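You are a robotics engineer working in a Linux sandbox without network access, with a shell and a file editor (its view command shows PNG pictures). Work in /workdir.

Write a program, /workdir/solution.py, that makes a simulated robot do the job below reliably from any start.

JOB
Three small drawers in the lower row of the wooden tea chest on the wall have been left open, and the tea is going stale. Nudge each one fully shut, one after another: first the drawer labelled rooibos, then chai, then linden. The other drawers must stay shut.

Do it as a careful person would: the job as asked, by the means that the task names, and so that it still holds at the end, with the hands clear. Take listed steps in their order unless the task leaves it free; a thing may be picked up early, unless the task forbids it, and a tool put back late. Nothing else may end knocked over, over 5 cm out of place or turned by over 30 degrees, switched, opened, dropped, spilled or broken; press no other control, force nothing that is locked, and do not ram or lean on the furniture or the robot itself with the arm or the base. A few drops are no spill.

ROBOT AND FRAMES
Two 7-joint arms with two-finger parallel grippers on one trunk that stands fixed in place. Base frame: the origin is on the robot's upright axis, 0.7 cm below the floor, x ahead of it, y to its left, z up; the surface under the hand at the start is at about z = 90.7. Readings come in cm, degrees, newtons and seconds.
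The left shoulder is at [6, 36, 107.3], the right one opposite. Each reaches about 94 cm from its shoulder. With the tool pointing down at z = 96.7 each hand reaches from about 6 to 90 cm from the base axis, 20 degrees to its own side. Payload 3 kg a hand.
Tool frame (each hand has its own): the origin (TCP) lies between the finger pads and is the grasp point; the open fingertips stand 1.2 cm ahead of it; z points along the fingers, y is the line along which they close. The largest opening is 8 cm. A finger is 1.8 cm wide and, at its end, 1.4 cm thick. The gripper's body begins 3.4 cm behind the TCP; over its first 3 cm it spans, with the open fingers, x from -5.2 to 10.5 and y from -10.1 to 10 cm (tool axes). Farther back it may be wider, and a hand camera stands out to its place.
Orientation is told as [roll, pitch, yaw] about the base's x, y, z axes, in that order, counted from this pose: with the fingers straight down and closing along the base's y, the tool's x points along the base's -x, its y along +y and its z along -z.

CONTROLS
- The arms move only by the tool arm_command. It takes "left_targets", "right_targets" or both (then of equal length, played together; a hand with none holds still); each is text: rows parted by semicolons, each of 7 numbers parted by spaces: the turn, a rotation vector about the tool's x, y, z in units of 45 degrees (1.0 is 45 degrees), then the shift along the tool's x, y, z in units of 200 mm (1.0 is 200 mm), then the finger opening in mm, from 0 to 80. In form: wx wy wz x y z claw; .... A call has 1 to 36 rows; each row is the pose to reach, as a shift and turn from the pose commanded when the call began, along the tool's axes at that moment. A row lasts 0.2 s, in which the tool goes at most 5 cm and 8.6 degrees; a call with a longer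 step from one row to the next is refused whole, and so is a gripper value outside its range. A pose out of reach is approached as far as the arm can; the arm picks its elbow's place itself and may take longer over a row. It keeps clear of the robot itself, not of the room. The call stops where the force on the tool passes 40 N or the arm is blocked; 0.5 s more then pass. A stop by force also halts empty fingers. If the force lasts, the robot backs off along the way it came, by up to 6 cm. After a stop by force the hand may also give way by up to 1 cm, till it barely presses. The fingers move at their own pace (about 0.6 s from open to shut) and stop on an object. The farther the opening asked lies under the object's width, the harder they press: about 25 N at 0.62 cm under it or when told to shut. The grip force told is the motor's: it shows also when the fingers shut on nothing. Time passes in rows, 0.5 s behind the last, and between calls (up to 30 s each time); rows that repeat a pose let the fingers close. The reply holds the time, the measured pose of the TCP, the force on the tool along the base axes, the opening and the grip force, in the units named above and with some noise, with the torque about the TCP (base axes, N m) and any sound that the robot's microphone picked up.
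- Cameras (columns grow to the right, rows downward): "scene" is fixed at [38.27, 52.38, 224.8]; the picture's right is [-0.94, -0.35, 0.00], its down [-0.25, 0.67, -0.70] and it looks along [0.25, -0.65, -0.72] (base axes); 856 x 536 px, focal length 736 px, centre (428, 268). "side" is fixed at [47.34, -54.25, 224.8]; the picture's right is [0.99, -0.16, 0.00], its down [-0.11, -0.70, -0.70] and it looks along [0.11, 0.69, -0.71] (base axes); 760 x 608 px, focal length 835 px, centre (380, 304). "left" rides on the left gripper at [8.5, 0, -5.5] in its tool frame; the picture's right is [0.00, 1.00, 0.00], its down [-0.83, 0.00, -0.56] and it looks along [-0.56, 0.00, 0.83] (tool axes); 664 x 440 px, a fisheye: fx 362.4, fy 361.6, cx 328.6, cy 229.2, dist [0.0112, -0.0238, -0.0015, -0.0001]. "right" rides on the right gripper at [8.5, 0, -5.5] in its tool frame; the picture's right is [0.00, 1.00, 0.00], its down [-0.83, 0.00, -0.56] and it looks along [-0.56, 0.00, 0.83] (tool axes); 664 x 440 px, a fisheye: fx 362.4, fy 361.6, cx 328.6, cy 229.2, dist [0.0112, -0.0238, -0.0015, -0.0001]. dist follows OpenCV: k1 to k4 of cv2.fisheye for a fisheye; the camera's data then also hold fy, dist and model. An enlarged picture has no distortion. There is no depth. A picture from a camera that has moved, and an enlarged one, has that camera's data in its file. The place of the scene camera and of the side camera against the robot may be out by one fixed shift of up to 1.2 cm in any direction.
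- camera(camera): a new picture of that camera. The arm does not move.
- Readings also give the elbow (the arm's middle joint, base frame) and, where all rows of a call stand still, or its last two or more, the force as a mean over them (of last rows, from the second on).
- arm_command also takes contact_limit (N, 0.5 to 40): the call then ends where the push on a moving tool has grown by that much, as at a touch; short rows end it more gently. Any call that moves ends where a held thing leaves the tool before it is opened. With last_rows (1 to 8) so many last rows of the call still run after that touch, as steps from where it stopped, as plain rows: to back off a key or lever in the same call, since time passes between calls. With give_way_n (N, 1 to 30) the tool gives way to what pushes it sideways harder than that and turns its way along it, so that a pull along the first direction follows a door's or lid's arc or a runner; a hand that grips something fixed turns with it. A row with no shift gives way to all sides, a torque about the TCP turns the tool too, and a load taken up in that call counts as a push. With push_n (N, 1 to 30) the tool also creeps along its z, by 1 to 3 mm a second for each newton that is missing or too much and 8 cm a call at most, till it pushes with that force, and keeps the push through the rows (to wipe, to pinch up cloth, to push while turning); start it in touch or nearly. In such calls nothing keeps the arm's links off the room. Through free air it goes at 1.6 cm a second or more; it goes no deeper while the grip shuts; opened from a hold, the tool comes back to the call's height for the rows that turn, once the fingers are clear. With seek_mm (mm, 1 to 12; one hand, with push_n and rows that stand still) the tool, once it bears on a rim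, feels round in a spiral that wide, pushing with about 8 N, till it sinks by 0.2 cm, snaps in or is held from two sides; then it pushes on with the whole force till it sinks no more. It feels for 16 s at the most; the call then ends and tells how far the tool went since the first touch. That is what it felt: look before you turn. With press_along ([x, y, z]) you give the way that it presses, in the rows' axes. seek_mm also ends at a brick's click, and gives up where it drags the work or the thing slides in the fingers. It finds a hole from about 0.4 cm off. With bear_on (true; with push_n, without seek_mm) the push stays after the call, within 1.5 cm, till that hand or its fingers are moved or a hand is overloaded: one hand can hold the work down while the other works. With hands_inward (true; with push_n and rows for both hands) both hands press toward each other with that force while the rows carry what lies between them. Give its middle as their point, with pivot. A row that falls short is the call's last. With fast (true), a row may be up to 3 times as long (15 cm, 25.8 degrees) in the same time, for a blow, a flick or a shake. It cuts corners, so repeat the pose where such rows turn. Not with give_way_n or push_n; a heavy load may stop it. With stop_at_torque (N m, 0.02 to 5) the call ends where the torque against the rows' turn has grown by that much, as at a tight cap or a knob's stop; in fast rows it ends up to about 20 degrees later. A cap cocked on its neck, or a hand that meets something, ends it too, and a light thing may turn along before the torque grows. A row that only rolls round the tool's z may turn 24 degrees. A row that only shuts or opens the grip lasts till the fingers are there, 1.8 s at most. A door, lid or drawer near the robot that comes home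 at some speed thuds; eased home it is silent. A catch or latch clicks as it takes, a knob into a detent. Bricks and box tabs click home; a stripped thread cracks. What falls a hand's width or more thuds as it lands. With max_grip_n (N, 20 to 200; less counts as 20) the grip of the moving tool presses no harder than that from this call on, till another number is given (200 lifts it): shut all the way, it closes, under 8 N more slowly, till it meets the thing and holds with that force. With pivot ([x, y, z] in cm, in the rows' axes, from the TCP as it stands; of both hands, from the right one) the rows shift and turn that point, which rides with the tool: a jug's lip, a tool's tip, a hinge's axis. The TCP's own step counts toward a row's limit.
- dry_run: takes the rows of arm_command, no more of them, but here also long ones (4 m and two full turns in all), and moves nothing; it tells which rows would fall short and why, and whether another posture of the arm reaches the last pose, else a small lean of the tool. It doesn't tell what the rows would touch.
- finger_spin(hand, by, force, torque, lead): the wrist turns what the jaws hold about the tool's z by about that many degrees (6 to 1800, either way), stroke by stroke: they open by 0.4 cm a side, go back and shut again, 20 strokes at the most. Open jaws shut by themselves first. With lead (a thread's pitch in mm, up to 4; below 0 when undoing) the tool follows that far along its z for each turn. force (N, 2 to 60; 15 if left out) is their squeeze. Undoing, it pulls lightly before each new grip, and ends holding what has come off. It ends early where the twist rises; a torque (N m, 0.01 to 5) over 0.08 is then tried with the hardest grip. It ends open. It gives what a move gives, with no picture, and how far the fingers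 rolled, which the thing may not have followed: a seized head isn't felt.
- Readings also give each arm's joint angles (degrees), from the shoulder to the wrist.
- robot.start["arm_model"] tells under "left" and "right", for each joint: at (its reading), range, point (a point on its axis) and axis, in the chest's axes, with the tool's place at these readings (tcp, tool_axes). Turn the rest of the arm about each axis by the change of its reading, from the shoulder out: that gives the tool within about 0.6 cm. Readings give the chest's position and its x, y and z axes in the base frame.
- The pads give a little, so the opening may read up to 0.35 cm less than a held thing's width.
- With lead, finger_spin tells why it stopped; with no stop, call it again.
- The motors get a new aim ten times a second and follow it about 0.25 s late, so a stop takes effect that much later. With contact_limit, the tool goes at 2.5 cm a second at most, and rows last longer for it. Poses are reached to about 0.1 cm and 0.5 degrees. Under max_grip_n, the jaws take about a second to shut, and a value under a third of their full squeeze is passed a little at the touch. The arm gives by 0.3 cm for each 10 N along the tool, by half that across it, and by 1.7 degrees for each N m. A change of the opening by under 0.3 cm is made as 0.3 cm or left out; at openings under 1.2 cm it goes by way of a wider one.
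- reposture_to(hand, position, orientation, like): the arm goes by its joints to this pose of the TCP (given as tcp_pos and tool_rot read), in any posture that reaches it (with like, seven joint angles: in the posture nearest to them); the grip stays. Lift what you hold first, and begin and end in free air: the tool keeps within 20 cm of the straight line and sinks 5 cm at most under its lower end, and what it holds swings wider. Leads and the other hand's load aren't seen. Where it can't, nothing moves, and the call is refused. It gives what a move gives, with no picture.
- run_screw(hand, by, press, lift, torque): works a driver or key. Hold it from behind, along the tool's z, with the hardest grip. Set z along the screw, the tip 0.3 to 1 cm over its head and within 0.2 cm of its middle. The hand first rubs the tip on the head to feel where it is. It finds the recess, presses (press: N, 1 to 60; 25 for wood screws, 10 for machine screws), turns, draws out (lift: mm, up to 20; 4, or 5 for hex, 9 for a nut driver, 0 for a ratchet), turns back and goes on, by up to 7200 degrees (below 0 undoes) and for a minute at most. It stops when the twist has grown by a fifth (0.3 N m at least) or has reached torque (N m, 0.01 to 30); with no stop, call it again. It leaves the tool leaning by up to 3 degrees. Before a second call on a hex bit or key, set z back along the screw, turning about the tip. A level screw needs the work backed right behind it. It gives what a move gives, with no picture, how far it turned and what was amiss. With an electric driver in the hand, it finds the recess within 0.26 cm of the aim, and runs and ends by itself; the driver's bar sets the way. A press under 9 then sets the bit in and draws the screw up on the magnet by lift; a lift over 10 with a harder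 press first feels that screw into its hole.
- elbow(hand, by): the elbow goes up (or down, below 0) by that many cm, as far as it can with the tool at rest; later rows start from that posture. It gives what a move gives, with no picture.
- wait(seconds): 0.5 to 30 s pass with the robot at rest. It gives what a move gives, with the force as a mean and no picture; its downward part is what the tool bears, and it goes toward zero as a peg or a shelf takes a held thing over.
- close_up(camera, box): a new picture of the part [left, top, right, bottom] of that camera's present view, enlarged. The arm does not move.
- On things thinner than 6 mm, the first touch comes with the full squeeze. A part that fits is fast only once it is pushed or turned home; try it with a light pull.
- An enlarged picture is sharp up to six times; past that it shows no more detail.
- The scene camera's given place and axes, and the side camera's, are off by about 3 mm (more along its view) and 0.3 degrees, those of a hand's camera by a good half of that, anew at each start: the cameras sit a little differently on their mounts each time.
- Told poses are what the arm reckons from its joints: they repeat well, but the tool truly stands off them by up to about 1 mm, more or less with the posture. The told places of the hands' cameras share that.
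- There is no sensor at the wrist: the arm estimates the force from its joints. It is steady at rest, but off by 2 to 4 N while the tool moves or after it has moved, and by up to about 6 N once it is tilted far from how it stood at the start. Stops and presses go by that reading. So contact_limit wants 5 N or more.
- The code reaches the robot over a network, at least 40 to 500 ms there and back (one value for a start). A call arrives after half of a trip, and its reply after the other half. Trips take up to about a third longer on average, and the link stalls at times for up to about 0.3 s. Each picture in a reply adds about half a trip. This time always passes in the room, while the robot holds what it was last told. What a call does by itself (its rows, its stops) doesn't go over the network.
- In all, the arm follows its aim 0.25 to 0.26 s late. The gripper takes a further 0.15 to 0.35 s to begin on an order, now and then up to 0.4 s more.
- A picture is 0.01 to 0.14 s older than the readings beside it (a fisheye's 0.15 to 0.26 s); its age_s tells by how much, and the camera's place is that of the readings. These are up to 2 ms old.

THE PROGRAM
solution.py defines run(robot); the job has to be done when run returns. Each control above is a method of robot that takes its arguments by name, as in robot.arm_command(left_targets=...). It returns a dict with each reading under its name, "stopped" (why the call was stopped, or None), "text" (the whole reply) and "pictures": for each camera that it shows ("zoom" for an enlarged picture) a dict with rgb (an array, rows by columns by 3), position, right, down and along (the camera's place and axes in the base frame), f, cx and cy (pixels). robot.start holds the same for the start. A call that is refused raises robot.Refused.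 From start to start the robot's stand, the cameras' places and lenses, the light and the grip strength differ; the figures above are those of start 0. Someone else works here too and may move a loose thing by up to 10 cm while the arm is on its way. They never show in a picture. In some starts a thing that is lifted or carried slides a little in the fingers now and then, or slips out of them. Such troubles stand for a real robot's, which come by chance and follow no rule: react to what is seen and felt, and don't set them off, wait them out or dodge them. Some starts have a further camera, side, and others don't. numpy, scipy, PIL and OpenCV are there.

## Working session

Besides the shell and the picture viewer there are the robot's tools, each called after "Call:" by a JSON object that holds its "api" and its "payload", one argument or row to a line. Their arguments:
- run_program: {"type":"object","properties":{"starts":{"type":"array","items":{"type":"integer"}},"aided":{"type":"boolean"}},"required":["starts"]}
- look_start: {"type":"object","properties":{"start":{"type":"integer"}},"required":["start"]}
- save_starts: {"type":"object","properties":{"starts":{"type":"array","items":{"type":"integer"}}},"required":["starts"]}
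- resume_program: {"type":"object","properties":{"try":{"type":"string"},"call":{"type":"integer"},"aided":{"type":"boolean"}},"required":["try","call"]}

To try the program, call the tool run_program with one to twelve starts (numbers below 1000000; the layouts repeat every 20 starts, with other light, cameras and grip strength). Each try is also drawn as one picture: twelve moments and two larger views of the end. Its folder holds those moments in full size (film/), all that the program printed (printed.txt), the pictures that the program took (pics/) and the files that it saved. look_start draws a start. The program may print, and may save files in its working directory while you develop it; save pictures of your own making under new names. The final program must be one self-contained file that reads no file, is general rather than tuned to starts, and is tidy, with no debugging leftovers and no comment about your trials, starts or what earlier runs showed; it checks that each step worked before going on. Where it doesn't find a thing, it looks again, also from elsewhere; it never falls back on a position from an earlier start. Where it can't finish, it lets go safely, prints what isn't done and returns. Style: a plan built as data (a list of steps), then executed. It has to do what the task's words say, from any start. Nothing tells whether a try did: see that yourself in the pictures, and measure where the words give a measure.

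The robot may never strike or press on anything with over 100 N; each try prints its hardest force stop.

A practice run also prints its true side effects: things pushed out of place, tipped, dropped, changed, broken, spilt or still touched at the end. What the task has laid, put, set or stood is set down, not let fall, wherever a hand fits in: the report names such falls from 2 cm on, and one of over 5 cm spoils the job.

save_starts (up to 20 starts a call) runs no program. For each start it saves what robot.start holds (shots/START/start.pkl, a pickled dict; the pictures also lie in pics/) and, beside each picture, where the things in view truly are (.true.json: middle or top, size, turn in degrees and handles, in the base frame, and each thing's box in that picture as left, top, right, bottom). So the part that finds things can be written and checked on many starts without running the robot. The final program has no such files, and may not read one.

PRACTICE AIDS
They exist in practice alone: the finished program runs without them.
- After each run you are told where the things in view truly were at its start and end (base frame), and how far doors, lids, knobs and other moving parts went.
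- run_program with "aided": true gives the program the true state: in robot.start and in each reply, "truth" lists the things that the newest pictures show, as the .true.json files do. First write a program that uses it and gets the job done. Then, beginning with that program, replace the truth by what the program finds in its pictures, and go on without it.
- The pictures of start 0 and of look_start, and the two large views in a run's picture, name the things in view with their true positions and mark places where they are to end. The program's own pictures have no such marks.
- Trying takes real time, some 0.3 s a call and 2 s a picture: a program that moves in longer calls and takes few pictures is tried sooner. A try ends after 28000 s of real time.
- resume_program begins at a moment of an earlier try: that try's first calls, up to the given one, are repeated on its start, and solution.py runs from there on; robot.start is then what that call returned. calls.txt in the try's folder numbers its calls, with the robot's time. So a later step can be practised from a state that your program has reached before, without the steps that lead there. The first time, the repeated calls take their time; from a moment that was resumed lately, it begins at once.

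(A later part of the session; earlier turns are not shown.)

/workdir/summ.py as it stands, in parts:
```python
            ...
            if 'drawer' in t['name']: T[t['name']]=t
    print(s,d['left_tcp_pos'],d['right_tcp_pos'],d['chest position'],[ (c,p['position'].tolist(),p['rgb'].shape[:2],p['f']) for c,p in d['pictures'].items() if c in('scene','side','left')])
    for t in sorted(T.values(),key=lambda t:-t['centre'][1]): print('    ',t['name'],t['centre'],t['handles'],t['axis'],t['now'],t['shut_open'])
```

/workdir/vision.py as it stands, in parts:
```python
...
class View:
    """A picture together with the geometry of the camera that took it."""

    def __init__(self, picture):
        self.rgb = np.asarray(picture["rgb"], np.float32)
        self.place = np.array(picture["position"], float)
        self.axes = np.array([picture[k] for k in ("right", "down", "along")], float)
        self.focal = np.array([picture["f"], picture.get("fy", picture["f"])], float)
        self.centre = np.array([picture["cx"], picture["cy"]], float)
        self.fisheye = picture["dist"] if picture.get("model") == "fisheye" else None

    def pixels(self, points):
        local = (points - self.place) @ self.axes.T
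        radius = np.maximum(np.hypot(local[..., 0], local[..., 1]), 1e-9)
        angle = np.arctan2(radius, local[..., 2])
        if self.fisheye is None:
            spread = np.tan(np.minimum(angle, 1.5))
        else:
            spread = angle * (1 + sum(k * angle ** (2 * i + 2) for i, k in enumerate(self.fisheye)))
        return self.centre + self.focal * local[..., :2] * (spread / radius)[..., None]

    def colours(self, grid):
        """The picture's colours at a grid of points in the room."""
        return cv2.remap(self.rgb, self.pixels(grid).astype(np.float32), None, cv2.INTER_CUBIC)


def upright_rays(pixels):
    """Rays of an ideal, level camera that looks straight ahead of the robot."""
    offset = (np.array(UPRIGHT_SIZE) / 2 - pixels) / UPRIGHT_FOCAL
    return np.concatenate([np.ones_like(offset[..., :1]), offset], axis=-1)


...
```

View /workdir/pics/a.png

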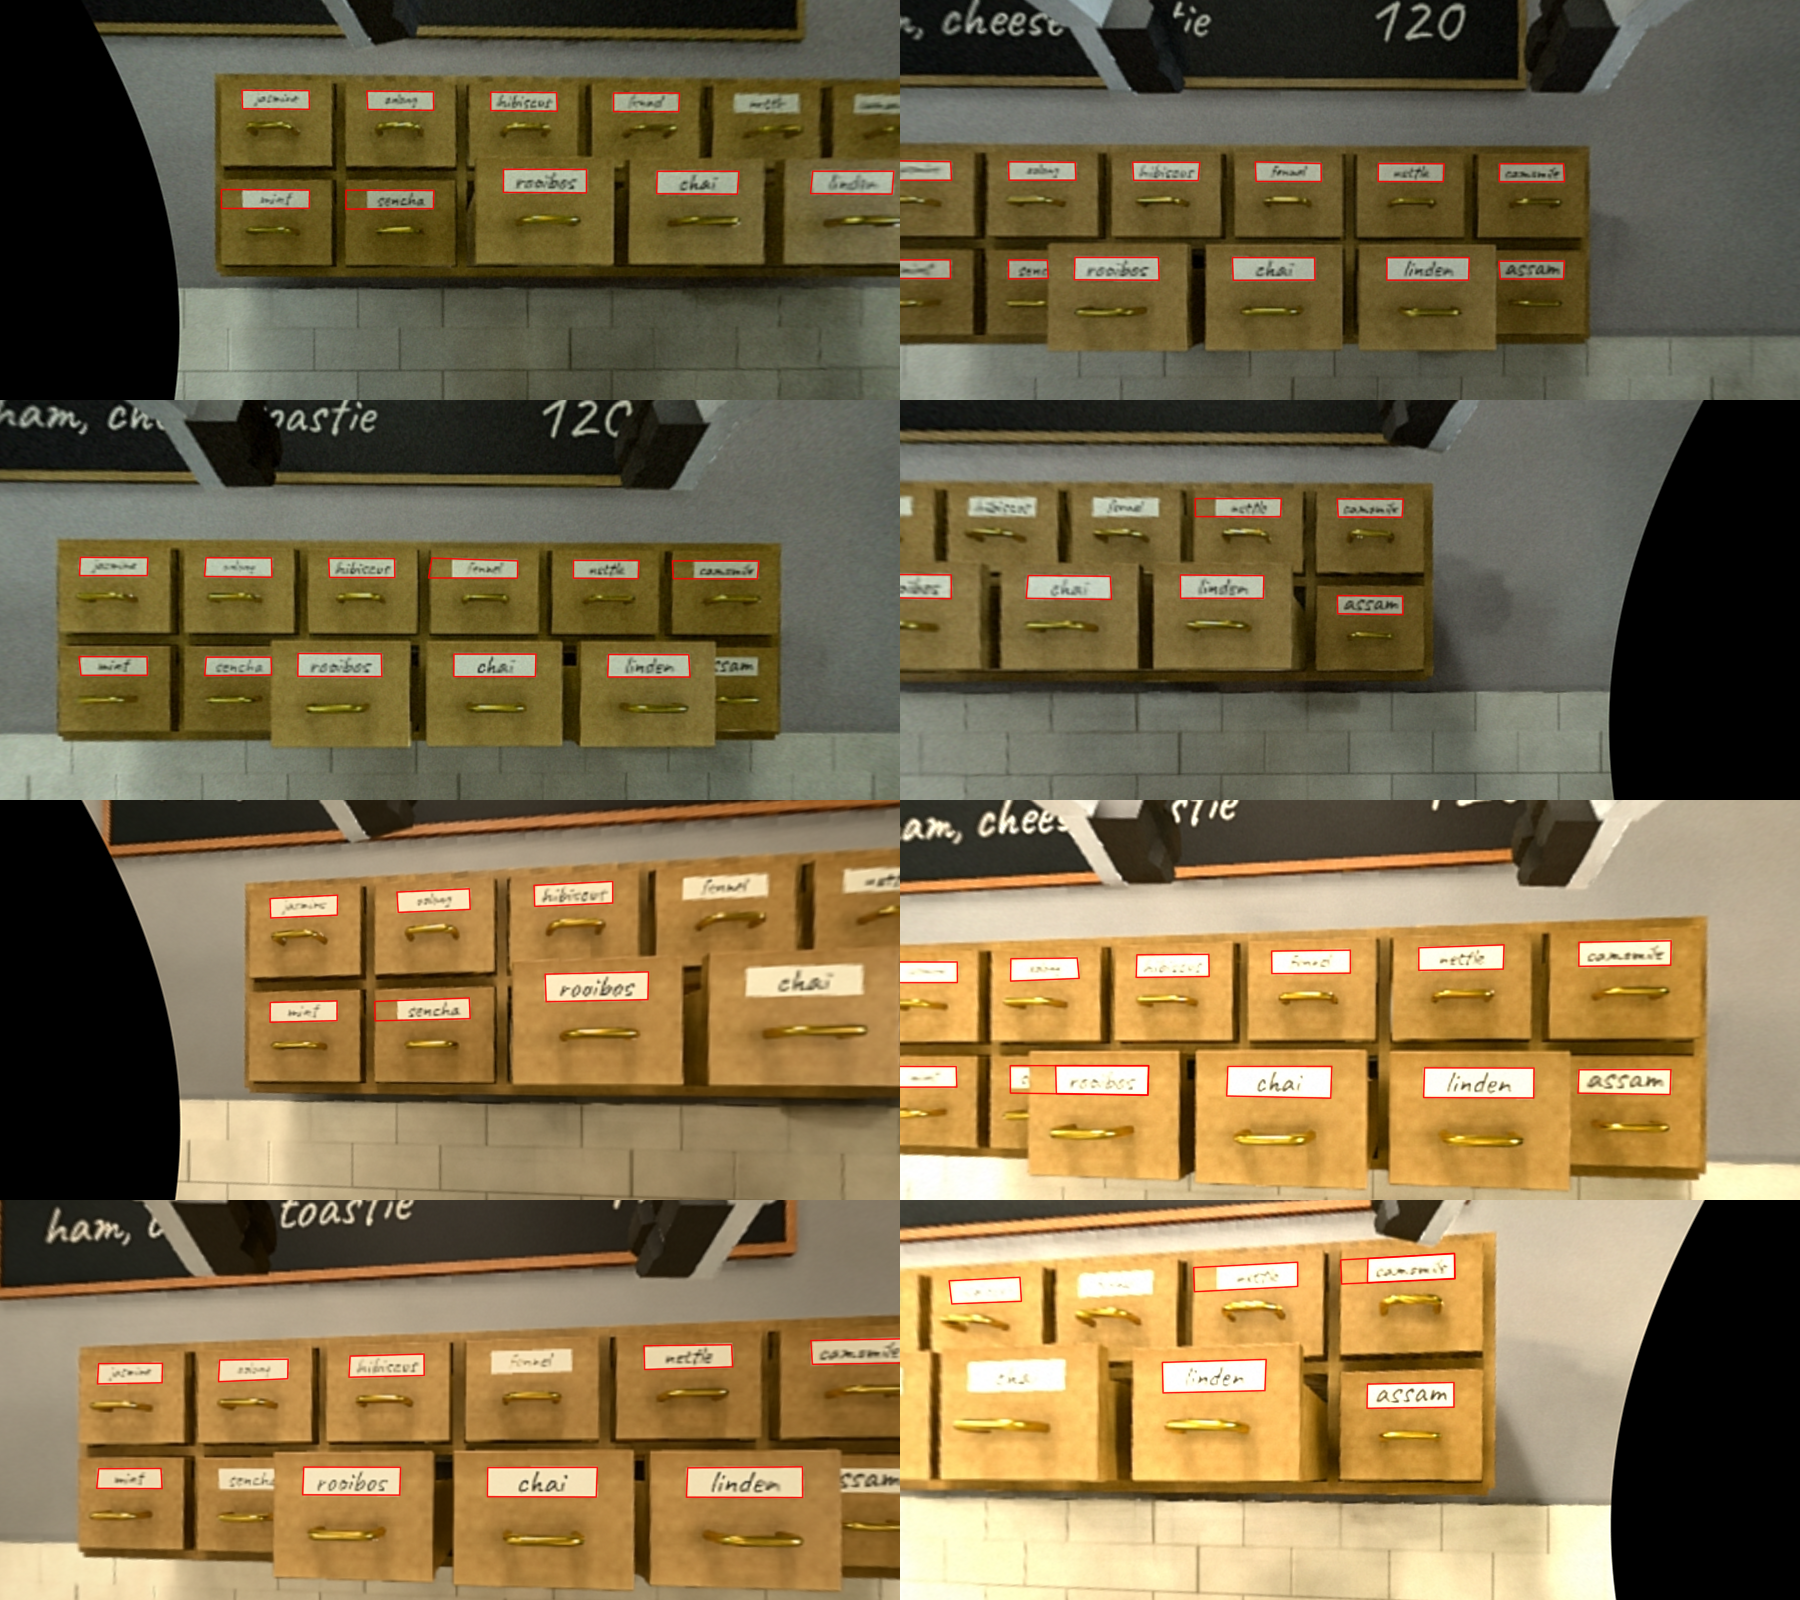

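View /workdir/pics/b.png

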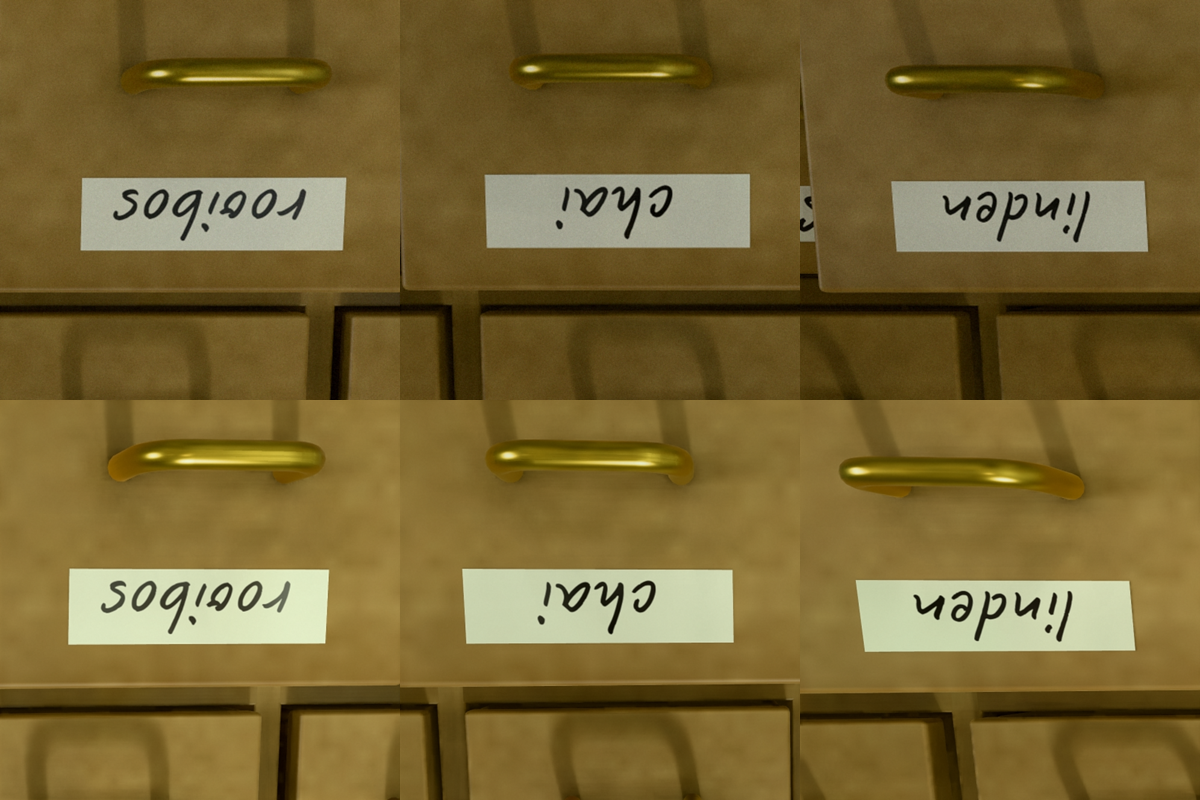

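```bash
cd /workdir; cp solution.py aided.py; cat > solution.py <<'E'
"""Nudge the open drawers of the tea chest shut, in the order asked.

A hand camera looks at the chest from two places and triangulates the paper labels.
The upper row's labels give the plane of the shut fronts; lower labels that stand out
of it are on open drawers, and are read from close-ups. Each drawer is pushed with
closed fingertips until it is felt to stop, and must then be seen to lie flush.

Lengths are in cm, angles in degrees, forces in N, places in the base frame.
"""

import itertools
from dataclasses import dataclass

import cv2
import numpy as np
from scipy import ndimage, stats
from scipy.spatial.transform import Rotation

ORDER = ("rooibos", "chai", "linden")

PLAN = [
    ("raise_hands",),
    ("find_drawers",),
    *[(action, name) for name in ORDER for action in ("nudge", "confirm_shut")],
    ("check_chest",),
]

AHEAD, LEFT, UP = np.eye(3)

# The robot.
SIDE = {"left": 1, "right": -1}
FINGERS_DOWN = np.diag([-1.0, 1.0, -1.0])
CAMERA_IN_TOOL = np.array([8.5, 0.0, -5.5])
CAMERA_LEVEL_PITCH = -56      # tool pitch at which the hand camera looks level
FINGERTIP = 1.2               # ahead of the TCP
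OPEN_MM, CLOSED_MM = 80, 0
MAX_ROWS = 36
TURN_STEP = 7                 # per row
FREE_STEP, NEAR_STEP, SLIDE_STEP, EASE_STEP = 3.5, 0.5, 0.4, 0.1   # per row
DRAWN_IN_X = 36               # hands this near the trunk are free to turn

# Looking. A search stand is a hand and the place about which its camera moves.
SEARCH_STANDS = [
    ("left", (22, 2, 153)), ("right", (22, -8, 153)),
    ("left", (24, 20, 150)), ("right", (24, -24, 150)),
    ("left", (22, 6, 144)), ("right", (22, -4, 144)),
]
STEREO_OFFSETS = [(12, 0, 8), (-6, -7, 18)]   # to the hand's own side, up, upward tilt
CHECK_STANDS = [(40, 0), (36, -2), (43, 1)]   # in front of a shut label, above it
UPRIGHT_SIZE, UPRIGHT_FOCAL = (1100, 640), 420.0
OPEN_FROM = 1.5               # a front that stands out this far is plainly open
FLUSH_WITHIN = 0.3

# Pushing.
STAND_OFF = 8                 # fingertips to front, while the hand turns
EASE_ZONE = 1.5               # the slow stretch either side of the shut plane
HOME_WITHIN = 0.8             # a stop this near the shut plane is the drawer's end stop
TOUCH_FORCE = 10
PUSH_FORCES = (12, 22, 32)    # tried in turn on a stiff drawer


class Unfinished(Exception):
    """A step could not be done."""


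def unit(vectors):
    return vectors / np.linalg.norm(vectors, axis=-1, keepdims=True)


# ---------------------------------------------------------------- cameras

class View:
    """A picture together with the geometry of the camera that took it."""

    def __init__(self, picture):
        self.rgb = np.asarray(picture["rgb"], np.float32)
        self.place = np.array(picture["position"], float)
        self.axes = np.array([picture[key] for key in ("right", "down", "along")], float)
        self.focal = np.array([picture["f"], picture.get("fy", picture["f"])], float)
        self.centre = np.array([picture["cx"], picture["cy"]], float)
        self.fisheye = picture["dist"] if picture.get("model") == "fisheye" else None

    def pixels(self, points):
        local = (points - self.place) @ self.axes.T
        radius = np.maximum(np.hypot(local[..., 0], local[..., 1]), 1e-9)
        angle = np.arctan2(radius, local[..., 2])
        if self.fisheye is None:
            spread = np.tan(np.minimum(angle, 1.5))
        else:
            spread = angle * np.polyval([*self.fisheye[::-1], 1], angle ** 2)
        return self.centre + self.focal * local[..., :2] * (spread / radius)[..., None]

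    def colours(self, grid):
        """The picture's colours at a grid of points in the room."""
        return cv2.remap(self.rgb, self.pixels(grid).astype(np.float32), None, cv2.INTER_CUBIC)

    def box(self, points, margin=15):
        """The part [left, top, right, bottom] of the picture that shows these points."""
        pixels, size = self.pixels(points), self.rgb.shape[1::-1]
        ends = np.clip([pixels.min(axis=0) - margin, pixels.max(axis=0) + margin], 0, size)
        return [int(value) for value in ends.ravel()]


def upright_rays(pixels):
    """Rays of an ideal, level camera that looks straight ahead of the robot."""
    offset = (np.array(UPRIGHT_SIZE) / 2 - pixels) / UPRIGHT_FOCAL
    return np.concatenate([np.ones_like(offset[..., :1]), offset], axis=-1)


def upright_picture(view):
    grid = np.stack(np.meshgrid(*map(np.arange, UPRIGHT_SIZE)), axis=-1)
    return view.colours(view.place + upright_rays(grid))


# ---------------------------------------------------------------- labels in one view

def pale_patches(paleness):
    """Rough corners, clockwise from top left, of oblongs paler than their surround."""
    patches = []
    for level in np.geomspace(12, 245, 36):
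        contours, _ = cv2.findContours((paleness > level).astype(np.uint8),
                                       cv2.RETR_LIST, cv2.CHAIN_APPROX_SIMPLE)
        for contour in contours:
            _, _, width, height = cv2.boundingRect(contour)
            if not (35 < width < 220 and 2 < width / height < 6):
                continue
            area = -cv2.contourArea(contour, oriented=True)   # negative for a hole
            if area > 0.6 * width * height:
                points = contour[:, 0].astype(float)
                patches.append(points[np.argmax(points @ [[-1, 1, 1, -1], [-1, -1, 1, 1]], axis=0)])
    return patches


def fit_edge(picture, start, end):
    """The straight edge near a rough side: its line and the colours inside and outside."""
    along = unit(end - start)
    outward = np.array([along[1], -along[0]])
    shares = np.linspace(0.15, 0.85, 21)
    offsets = np.linspace(-7, 7, 57)
    grid = (start + shares[:, None] * (end - start))[:, None] + offsets[:, None] * outward
    strip = cv2.remap(picture, grid.astype(np.float32), None, cv2.INTER_CUBIC)
    fall = -ndimage.gaussian_filter(strip[..., 1:].mean(axis=2), (1, 2), order=(0, 1))
    steepest = offsets[np.argmax(fall * (np.abs(offsets) <= 3), axis=1)]
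    weight = np.maximum(fall, 1e-3) ** 2 * (np.abs(offsets - steepest[:, None]) <= 2)
    found = weight @ offsets / weight.sum(axis=1)
    slope, shift = stats.siegelslopes(found, shares)
    fitted = shift + slope * shares
    if np.percentile(np.abs(found - fitted), 70) > 0.8 or np.abs(fitted).max() > 4:
        return None
    beyond = offsets - fitted[:, None]
    line = np.cross([*(start + shift * outward), 1], [*(end + (shift + slope) * outward), 1])
    inside = np.percentile(strip[(-5 < beyond) & (beyond < -1.5)], 70, axis=0)
    outside = np.median(strip[(2 < beyond) & (beyond < 6)], axis=0)
    return line, inside, outside


def fit_outline(picture, corners):
    """The exact corners of a rough patch if it is paper with wood all round, else None."""
    for _ in range(2):
        edges = [fit_edge(picture, corners[i], corners[(i + 1) % 4]) for i in range(4)]
        if any(edge is None for edge in edges):
            return None
        lines, inside, outside = map(np.array, zip(*edges))
        crossings = np.cross(np.roll(lines, 1, axis=0), lines)
        corners = crossings[:, :2] / crossings[:, 2:]
    red, _, blue = (outside / np.maximum(inside, 1)).T
    is_paper = inside[:, 2].min() > 0.65 * inside[:, 2].max()
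    on_wood = np.all((red > 0.25) & (blue < 0.9 * red))
    return corners if is_paper and on_wood else None


def label_outlines(view):
    """The four corner rays of every label that a view shows."""
    picture = upright_picture(view)
    outlines = []
    for patch in pale_patches(cv2.GaussianBlur(picture[..., 2], (0, 0), 1.0)):
        if all(np.linalg.norm((patch - known).mean(axis=0)) > 6 for known in outlines):
            corners = fit_outline(picture, patch)
            if corners is not None:
                outlines.append(corners)
    return [unit(upright_rays(corners)) for corners in outlines]


# ---------------------------------------------------------------- labels in the room

class Label:
    """A label, from its corners in the base frame, clockwise from top left."""

    def __init__(self, corners):
        self.corners = corners
        self.centre = corners.mean(axis=0)
        self.across = (corners[0] + corners[3] - corners[1] - corners[2]) / 2
        self.width = np.linalg.norm(self.across)

    def face(self, view, columns, rows):
        """The label as a flat, upright grey picture, without its rim."""
        across = np.linspace(0.04, 0.96, columns)[None, :, None]
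        down = np.linspace(0.07, 0.93, rows)[:, None, None]
        top = self.corners[0] + across * (self.corners[1] - self.corners[0])
        bottom = self.corners[3] + across * (self.corners[2] - self.corners[3])
        return view.colours(top + down * (bottom - top)).mean(axis=2)


def nearest_points(place, rays, other_place, other_rays):
    """The points on some rays that lie nearest to their partner rays."""
    facing = np.cross(other_rays, np.cross(rays, other_rays))
    reach = facing @ (other_place - place) / np.maximum(np.sum(facing * rays, axis=1), 1e-9)
    return place + rays * reach[:, None]


def stereo_labels(first, second):
    """The labels that both views show, matched by their rays, writing and size."""
    matches = []
    for (i, rays_a), (j, rays_b) in itertools.product(enumerate(label_outlines(first)),
                                                      enumerate(label_outlines(second))):
        seen_a = Label(nearest_points(first.place, rays_a, second.place, rays_b))
        seen_b = Label(nearest_points(second.place, rays_b, first.place, rays_a))
        miss = np.linalg.norm(seen_a.corners - seen_b.corners, axis=1).mean()
        if miss > 0.6 or not 4 < seen_b.width < 14 or unit(seen_b.across) @ LEFT < 0.9:
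            continue
        likeness = np.corrcoef([ndimage.gaussian_filter(label.face(view, 64, 18), 1).ravel()
                                for label, view in ((seen_a, first), (seen_b, second))])[0, 1]
        if likeness > 0.4:
            matches.append((likeness, i, j, seen_b))
    chosen = {}
    for _, i, j, label in sorted(matches, key=lambda match: -match[0]):
        if all(i != a and j != b for a, b in chosen):
            chosen[i, j] = label
    widths = [label.width for label in chosen.values()]
    return [label for label in chosen.values() if abs(label.width / np.median(widths) - 1) < 0.07]


@dataclass
class Front:
    """The upright plane in which the fronts of shut drawers lie."""

    point: np.ndarray
    inward: np.ndarray

    @classmethod
    def through_upper_row(cls, labels):
        """The plane through the top row of labels, or None if two rows are not seen."""
        top = max((label.centre[2] for label in labels), default=0)
        row = np.array([label.centre for label in labels if top - label.centre[2] < label.width / 2])
        if not 3 <= len(row) < len(labels):
            return None
        slope, shift = stats.siegelslopes(row[:, 0], row[:, 1])
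        row = row[np.abs(shift + slope * row[:, 1] - row[:, 0]) < 0.3]
        if len(row) < 3:
            return None
        slope, _ = np.polyfit(row[:, 1], row[:, 0], 1)
        return cls(row.mean(axis=0), unit(AHEAD - slope * LEFT))

    @property
    def leftward(self):
        return np.cross(UP, self.inward)

    @property
    def yaw(self):
        return np.degrees(np.arctan2(self.inward[1], self.inward[0]))

    def stands_out(self, point):
        return (self.point - point) @ self.inward

    def home(self, point):
        """Where a point of a drawer's front lies once the drawer is shut."""
        return point + self.stands_out(point) * self.inward


@dataclass
class Drawer:
    """A drawer's label and the shut plane, as measured in the same pair of views."""

    label: Label
    front: Front

    @property
    def opening(self):
        return self.front.stands_out(self.label.centre)

    @property
    def home(self):
        return self.front.home(self.label.centre)

    def is_same(self, other):
        return np.linalg.norm(self.home - other.home) < self.label.width / 2


# ---------------------------------------------------------------- reading

def word_columns(ink):
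    """A word's ink, set upright and scaled to a standard size, as a row of columns."""
    height, width = ink.shape
    sheared = [cv2.warpAffine(ink, np.float32([[1, slant, 0], [0, 1, 0]]), (width + height, height))
               for slant in np.linspace(0, 0.6, 13)]
    upright = max(sheared, key=lambda picture: np.sum(picture.sum(axis=0) ** 2))
    left, top, width, height = cv2.boundingRect((upright > 0.5).astype(np.uint8))
    word = cv2.resize(upright[top:top + height, left:left + width], (72, 20),
                      interpolation=cv2.INTER_AREA)
    word = ndimage.gaussian_filter(word, (1.8, 0.9), mode="constant")
    return word.T / np.sqrt(np.mean(word ** 2))


def lettered(word):
    """The ink of a word in plain pen strokes."""
    paper = np.zeros((90, 50 * len(word) + 20), np.uint8)
    cv2.putText(paper, word, (10, 60), cv2.FONT_HERSHEY_SIMPLEX, 2, 255, 4, cv2.LINE_AA)
    return paper.astype(np.float32) / 255


def warped_distance(first, second):
    """How much two rows of columns differ where either may be stretched up to twofold."""
    cost = np.pad(np.mean((first[:, None] - second[None]) ** 2, axis=2), ((2, 0), (2, 0)))
    total = np.full(cost.shape, np.inf)
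    total[1, 1] = 0
    for i, j in itertools.product(range(2, cost.shape[0]), range(2, cost.shape[1])):
        total[i, j] = cost[i, j] + min(total[i - 1, j - 1] + cost[i, j],
                                       total[i - 2, j - 1] + 2 * cost[i - 1, j],
                                       total[i - 1, j - 2] + 2 * cost[i, j - 1])
    return total[-1, -1] / (len(first) + len(second))


def name_distances(label, view):
    """How unlike each name in ORDER a label's writing is, or None if it shows no writing."""
    face = ndimage.gaussian_filter(label.face(view, 240, 68), 1)
    darkness = 1 - face / max(np.percentile(face, 70), 1)
    strongest = np.percentile(darkness, 98)
    if strongest < 0.08:
        return None
    seen = word_columns(np.clip(2 * darkness / strongest - 0.4, 0, 1).astype(np.float32))
    return np.array([warped_distance(seen, word_columns(lettered(name))) for name in ORDER])


def assign_names(readings):
    """Drawers by name from (drawer, name distances) pairs, or None while there is doubt."""
    options = sorted((sum(readings[which][1][name] for name, which in enumerate(choice)), choice)
                     for choice in itertools.permutations(range(len(readings)), len(ORDER)))
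    if not options or options[1][0] < 1.05 * options[0][0]:
        return None
    return {name: readings[which][0] for name, which in zip(ORDER, options[0][1])}


# ---------------------------------------------------------------- moving

def tool_axes(roll, pitch, yaw):
    return Rotation.from_euler("xyz", [roll, pitch, yaw], degrees=True).as_matrix() @ FINGERS_DOWN


def camera_pose(place, tilt, yaw):
    """The tool pose that puts the hand camera at a place, looking ahead and up by tilt."""
    axes = tool_axes(0, CAMERA_LEVEL_PITCH - tilt, yaw)
    return place - axes @ CAMERA_IN_TOOL, axes


def rest_pose(hand):
    """Drawn in above the hand's own shoulder, out of the other arm's way."""
    return np.array([30.0, 38.0 * SIDE[hand], 152.0]), tool_axes(0, -72, 0)


def nearer_hand(point):
    return "left" if point @ LEFT > 0 else "right"


class Arms:
    """Straight moves to poses in the base frame, with one hand at work at a time."""

    def __init__(self, robot):
        self.robot = robot
        self.readings = robot.start
        self.working = None

    def pose(self, hand):
        return (np.array(self.readings[f"{hand}_tcp_pos"], float),
                tool_axes(*self.readings[f"{hand}_tool_rot"]))

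    def try_move(self, hand, place, axes, claw, step=FREE_STEP, **limits):
        """Go straight towards a pose; False if the hand is stopped on the way."""
        here, facing = self.pose(hand)
        shift = facing.T @ (place - here)
        turn = Rotation.from_matrix(facing.T @ axes).as_rotvec(degrees=True)
        count = int(max(np.linalg.norm(shift) / step, np.linalg.norm(turn) / TURN_STEP)) + 1
        for done in range(0, count, MAX_ROWS):
            turned = Rotation.from_rotvec(turn * done / count, degrees=True)
            stride = np.concatenate([turn / 45, turned.inv().apply(shift) / 20]) / count
            rows = "; ".join(" ".join(f"{value:.5f}" for value in (*stride * (row + 1), claw))
                             for row in range(min(MAX_ROWS, count - done)))
            self.readings = self.robot.arm_command(**{f"{hand}_targets": rows}, **limits)
            if self.readings["stopped"]:
                return False
        return True

    def move(self, hand, place, axes, claw, step=FREE_STEP, **limits):
        """Go through free air to a pose, which has to be reached."""
        for _ in range(2):
            self.try_move(hand, place, axes, claw, step, **limits)
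            here, facing = self.pose(hand)
            askew = np.degrees(Rotation.from_matrix(facing.T @ axes).magnitude())
            if np.linalg.norm(here - place) < 1 and askew < 3:
                return
            limits = {"contact_limit": TOUCH_FORCE}
        raise Unfinished(f"the {hand} hand did not get to {np.round(place, 1)}: "
                         f"{self.readings['stopped'] or 'it fell short'}")

    def rest(self):
        if self.working:
            self.move(self.working, *rest_pose(self.working), OPEN_MM)
            self.working = None

    def work_with(self, hand):
        if self.working != hand:
            self.rest()
            self.working = hand


# ---------------------------------------------------------------- the job

class Job:
    """The steps that PLAN names, and what they have found out so far."""

    def __init__(self, robot):
        self.robot = robot
        self.arms = Arms(robot)
        self.drawers = {}
        self.still_open = list(ORDER)

    def raise_hands(self):
        """Draw both hands straight back from the chest, then turn them to face it."""
        for hand in SIDE:
            place, axes = self.arms.pose(hand)
            place[0] = min(place[0], DRAWN_IN_X)
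            self.arms.move(hand, place, axes, OPEN_MM)
            self.arms.move(hand, *rest_pose(hand), OPEN_MM)

    def find_drawers(self):
        """Look from one stand after another until the open drawers are found and read."""
        readings = []
        for hand, stand in SEARCH_STANDS:
            drawers, view = self.survey(hand, np.array(stand), 0)
            for drawer in drawers:
                if drawer.opening < OPEN_FROM:
                    continue
                reply = self.robot.close_up(camera=hand, box=view.box(drawer.label.corners))
                distances = name_distances(drawer.label, View(reply["pictures"]["zoom"]))
                if distances is not None:
                    readings = [known for known in readings if not drawer.is_same(known[0])]
                    readings.append((drawer, distances))
            self.drawers = assign_names(readings)
            if self.drawers:
                for name, drawer in self.drawers.items():
                    print(f"{name}: label at {np.round(drawer.label.centre, 1)}, "
                          f"open by {drawer.opening:.1f} cm")
                return
        raise Unfinished("the open drawers could not be found and told apart")

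    def nudge(self, name, forces=PUSH_FORCES):
        """Push a drawer's front straight in with closed fingertips, and ease it home."""
        drawer = self.drawers[name]
        front = drawer.front
        # The hand goes on edge, its camera away from the nearest open drawer, to pass it.
        others = [(self.drawers[other].home - drawer.home) @ front.leftward
                  for other in self.still_open if other != name]
        free_side = front.leftward * (-1 if min(others, key=abs, default=0) > 0 else 1)
        axes = np.column_stack([free_side, np.cross(front.inward, free_side), front.inward])
        spot = drawer.home + free_side * drawer.label.width / 4
        hand = nearer_hand(spot)

        def pose(out):
            return spot - (out + FINGERTIP) * front.inward, axes, CLOSED_MM

        def push(out, step, far_enough):
            for force in forces:
                self.arms.try_move(hand, *pose(out), step, contact_limit=force)
                if front.stands_out(self.arms.pose(hand)[0]) - FINGERTIP < far_enough:
                    return True
                step = max(step / 2, EASE_STEP)
            return False

        self.arms.work_with(hand)
        self.arms.move(hand, *pose(self.clear_distance()))
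        try:
            self.arms.move(hand, *pose(drawer.opening + EASE_ZONE), NEAR_STEP, contact_limit=TOUCH_FORCE)
            if push(EASE_ZONE, SLIDE_STEP, 2 * EASE_ZONE):
                push(-EASE_ZONE, EASE_STEP, HOME_WITHIN)
        finally:
            self.arms.move(hand, *pose(self.clear_distance()), FREE_STEP / 2)

    def confirm_shut(self, name):
        """See that a drawer lies flush; while it does not, nudge it again more firmly."""
        for attempt in range(1, len(PUSH_FORCES) + 1):
            opening = self.measure(name)
            if opening < FLUSH_WITHIN:
                self.still_open.remove(name)
                print(f"{name}: shut, its front {opening:+.2f} cm from the others")
                return
            if attempt < len(PUSH_FORCES):
                self.nudge(name, PUSH_FORCES[attempt:])
        raise Unfinished(f"the {name} drawer still stands out by {opening:.1f} cm")

    def check_chest(self):
        """With the hands off the chest, see that no drawer stands open."""
        middle = self.drawers[ORDER[len(ORDER) // 2]]
        for drawers in self.surveys_of(middle):
            if drawers and all(drawer.opening < OPEN_FROM for drawer in drawers):
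                print(f"All {len(drawers)} drawers in view are shut.")
                return
        raise Unfinished("the last look did not show all drawers shut")

    def clear_distance(self):
        """How far from the shut plane the fingertips are clear of every drawer and handle."""
        return STAND_OFF + max(drawer.opening for drawer in self.drawers.values())

    def survey(self, hand, stand, yaw):
        """The drawers in a pair of views from about a stand, and the last of the views."""
        self.arms.work_with(hand)
        views = []
        for aside, above, tilt in STEREO_OFFSETS:
            place = stand + aside * SIDE[hand] * LEFT + above * UP
            self.arms.move(hand, *camera_pose(place, tilt, yaw), OPEN_MM)
            self.robot.wait(seconds=0.5)   # a picture lags the readings, so let the arm settle
            views.append(View(self.robot.camera(camera=hand)["pictures"][hand]))
        labels = stereo_labels(*views)
        front = Front.through_upper_row(labels)
        return [Drawer(label, front) for label in labels if front], views[-1]

    def surveys_of(self, drawer):
        """Surveys from in front of a drawer, each from another stand."""
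        for distance, above in CHECK_STANDS:
            stand = drawer.home - distance * drawer.front.inward + above * UP
            yield self.survey(nearer_hand(stand), stand, drawer.front.yaw)[0]

    def measure(self, name):
        """Look at a drawer anew and tell how far it stands out."""
        for drawers in self.surveys_of(self.drawers[name]):
            for drawer in drawers:
                if drawer.is_same(self.drawers[name]):
                    self.drawers[name] = drawer
                    return drawer.opening
        raise Unfinished(f"the {name} drawer could not be seen again")


def run(robot):
    job = Job(robot)
    try:
        for action, *arguments in PLAN:
            getattr(job, action)(*arguments)
    except (Unfinished, robot.Refused) as trouble:
        print(f"Not done: {trouble}. Not confirmed shut: {', '.join(job.still_open) or 'none'}.")
    try:
        job.arms.rest()
    except (Unfinished, robot.Refused) as trouble:
        print(f"The hand is not back at rest: {trouble}.")
E
cat > t2.py <<'E'
from solution import *
import pickle,time,sys
np.set_printoptions(precision=2,suppress=True)
ims=[]
for r in sys.argv[1:]:
    o=pickle.load(open(r+'/views.pkl','rb')); V=[View(p) for p in o['views']]; T=o['truth']
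    sets=[('L',V[0],V[2]),('R',V[1],V[3])]+[(n,*map(View,v)) for n,v in o['check'].items()]
    for n,a,b in sets:
        t=time.time(); L=stereo_labels(a,b); F=Front.through_upper_row(L); L.sort(key=lambda l:(l.centre[2]>160,-l.centre[1]))
        print(n,len(L),round(time.time()-t,2),F and round(F.yaw,2),F and np.array([F.stands_out(l.centre) for l in L]))
        if n=='L':
            for l,k in zip([l for l in L if F.stands_out(l.centre)>2],ORDER):
                z=View(o['zoom'][k]); print('   ',k,name_distances(l,z),'native',name_distances(l,b)); ims.append(l.face(z,240,68))
cv2.imwrite('pics/b.png',np.hstack(ims).clip(0,255).astype(np.uint8))
E
python3 t2.py runs/003_start0 runs/003_start5
```

```text
L 10 0.55 1.09 [ 0.08  0.11 10.89 10.47 10.77 -0.05  0.01  0.05  0.04 -0.05]
    rooibos [0.17 0.44 0.34] native [0.24 0.38 0.33]
    chai [0.45 0.26 0.51] native [0.46 0.37 0.48]
    linden [0.36 0.52 0.22] native [0.35 0.48 0.27]
R 8 0.46 0.16 [10.99 10.55 10.95  0.05  0.03 -0.11  0.13 -0.05]
rooibos 9 0.39 1.07 [-0.06  0.04  0.01 10.63 -0.05 -0.02  0.11  0.05 -0.09]
chai 9 0.41 1.09 [-0.03  0.01  0.01 10.92 -0.01  0.   -0.    0.02 -0.01]
linden 8 0.49 0.48 [ 0.19  0.12  0.13  0.07 -0.03  0.    0.07 -0.05]
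L 8 0.44 -6.35 [ 0.02 10.8  11.43 -0.04  0.03  0.02  0.03 -0.04]
    rooibos [0.18 0.44 0.34] native [0.19 0.42 0.33]
    chai [0.46 0.27 0.51] native [0.45 0.3  0.51]
R 7 0.37 -6.57 [10.51 11.12  9.48  0.03  0.01 -0.02  0.01]
rooibos 8 0.44 -6.48 [ 0.14  0.11  0.06 11.2   0.02 -0.02 -0.01  0.01]
chai 9 0.48 -6.91 [ 0.04  0.06  0.02  9.47 -0.02 -0.01  0.02  0.06 -0.05]
linden 9 0.44 -7.02 [ 0.04 -0.   -0.07 -0.04  0.    0.03 -0.04 -0.01  0.02]
```

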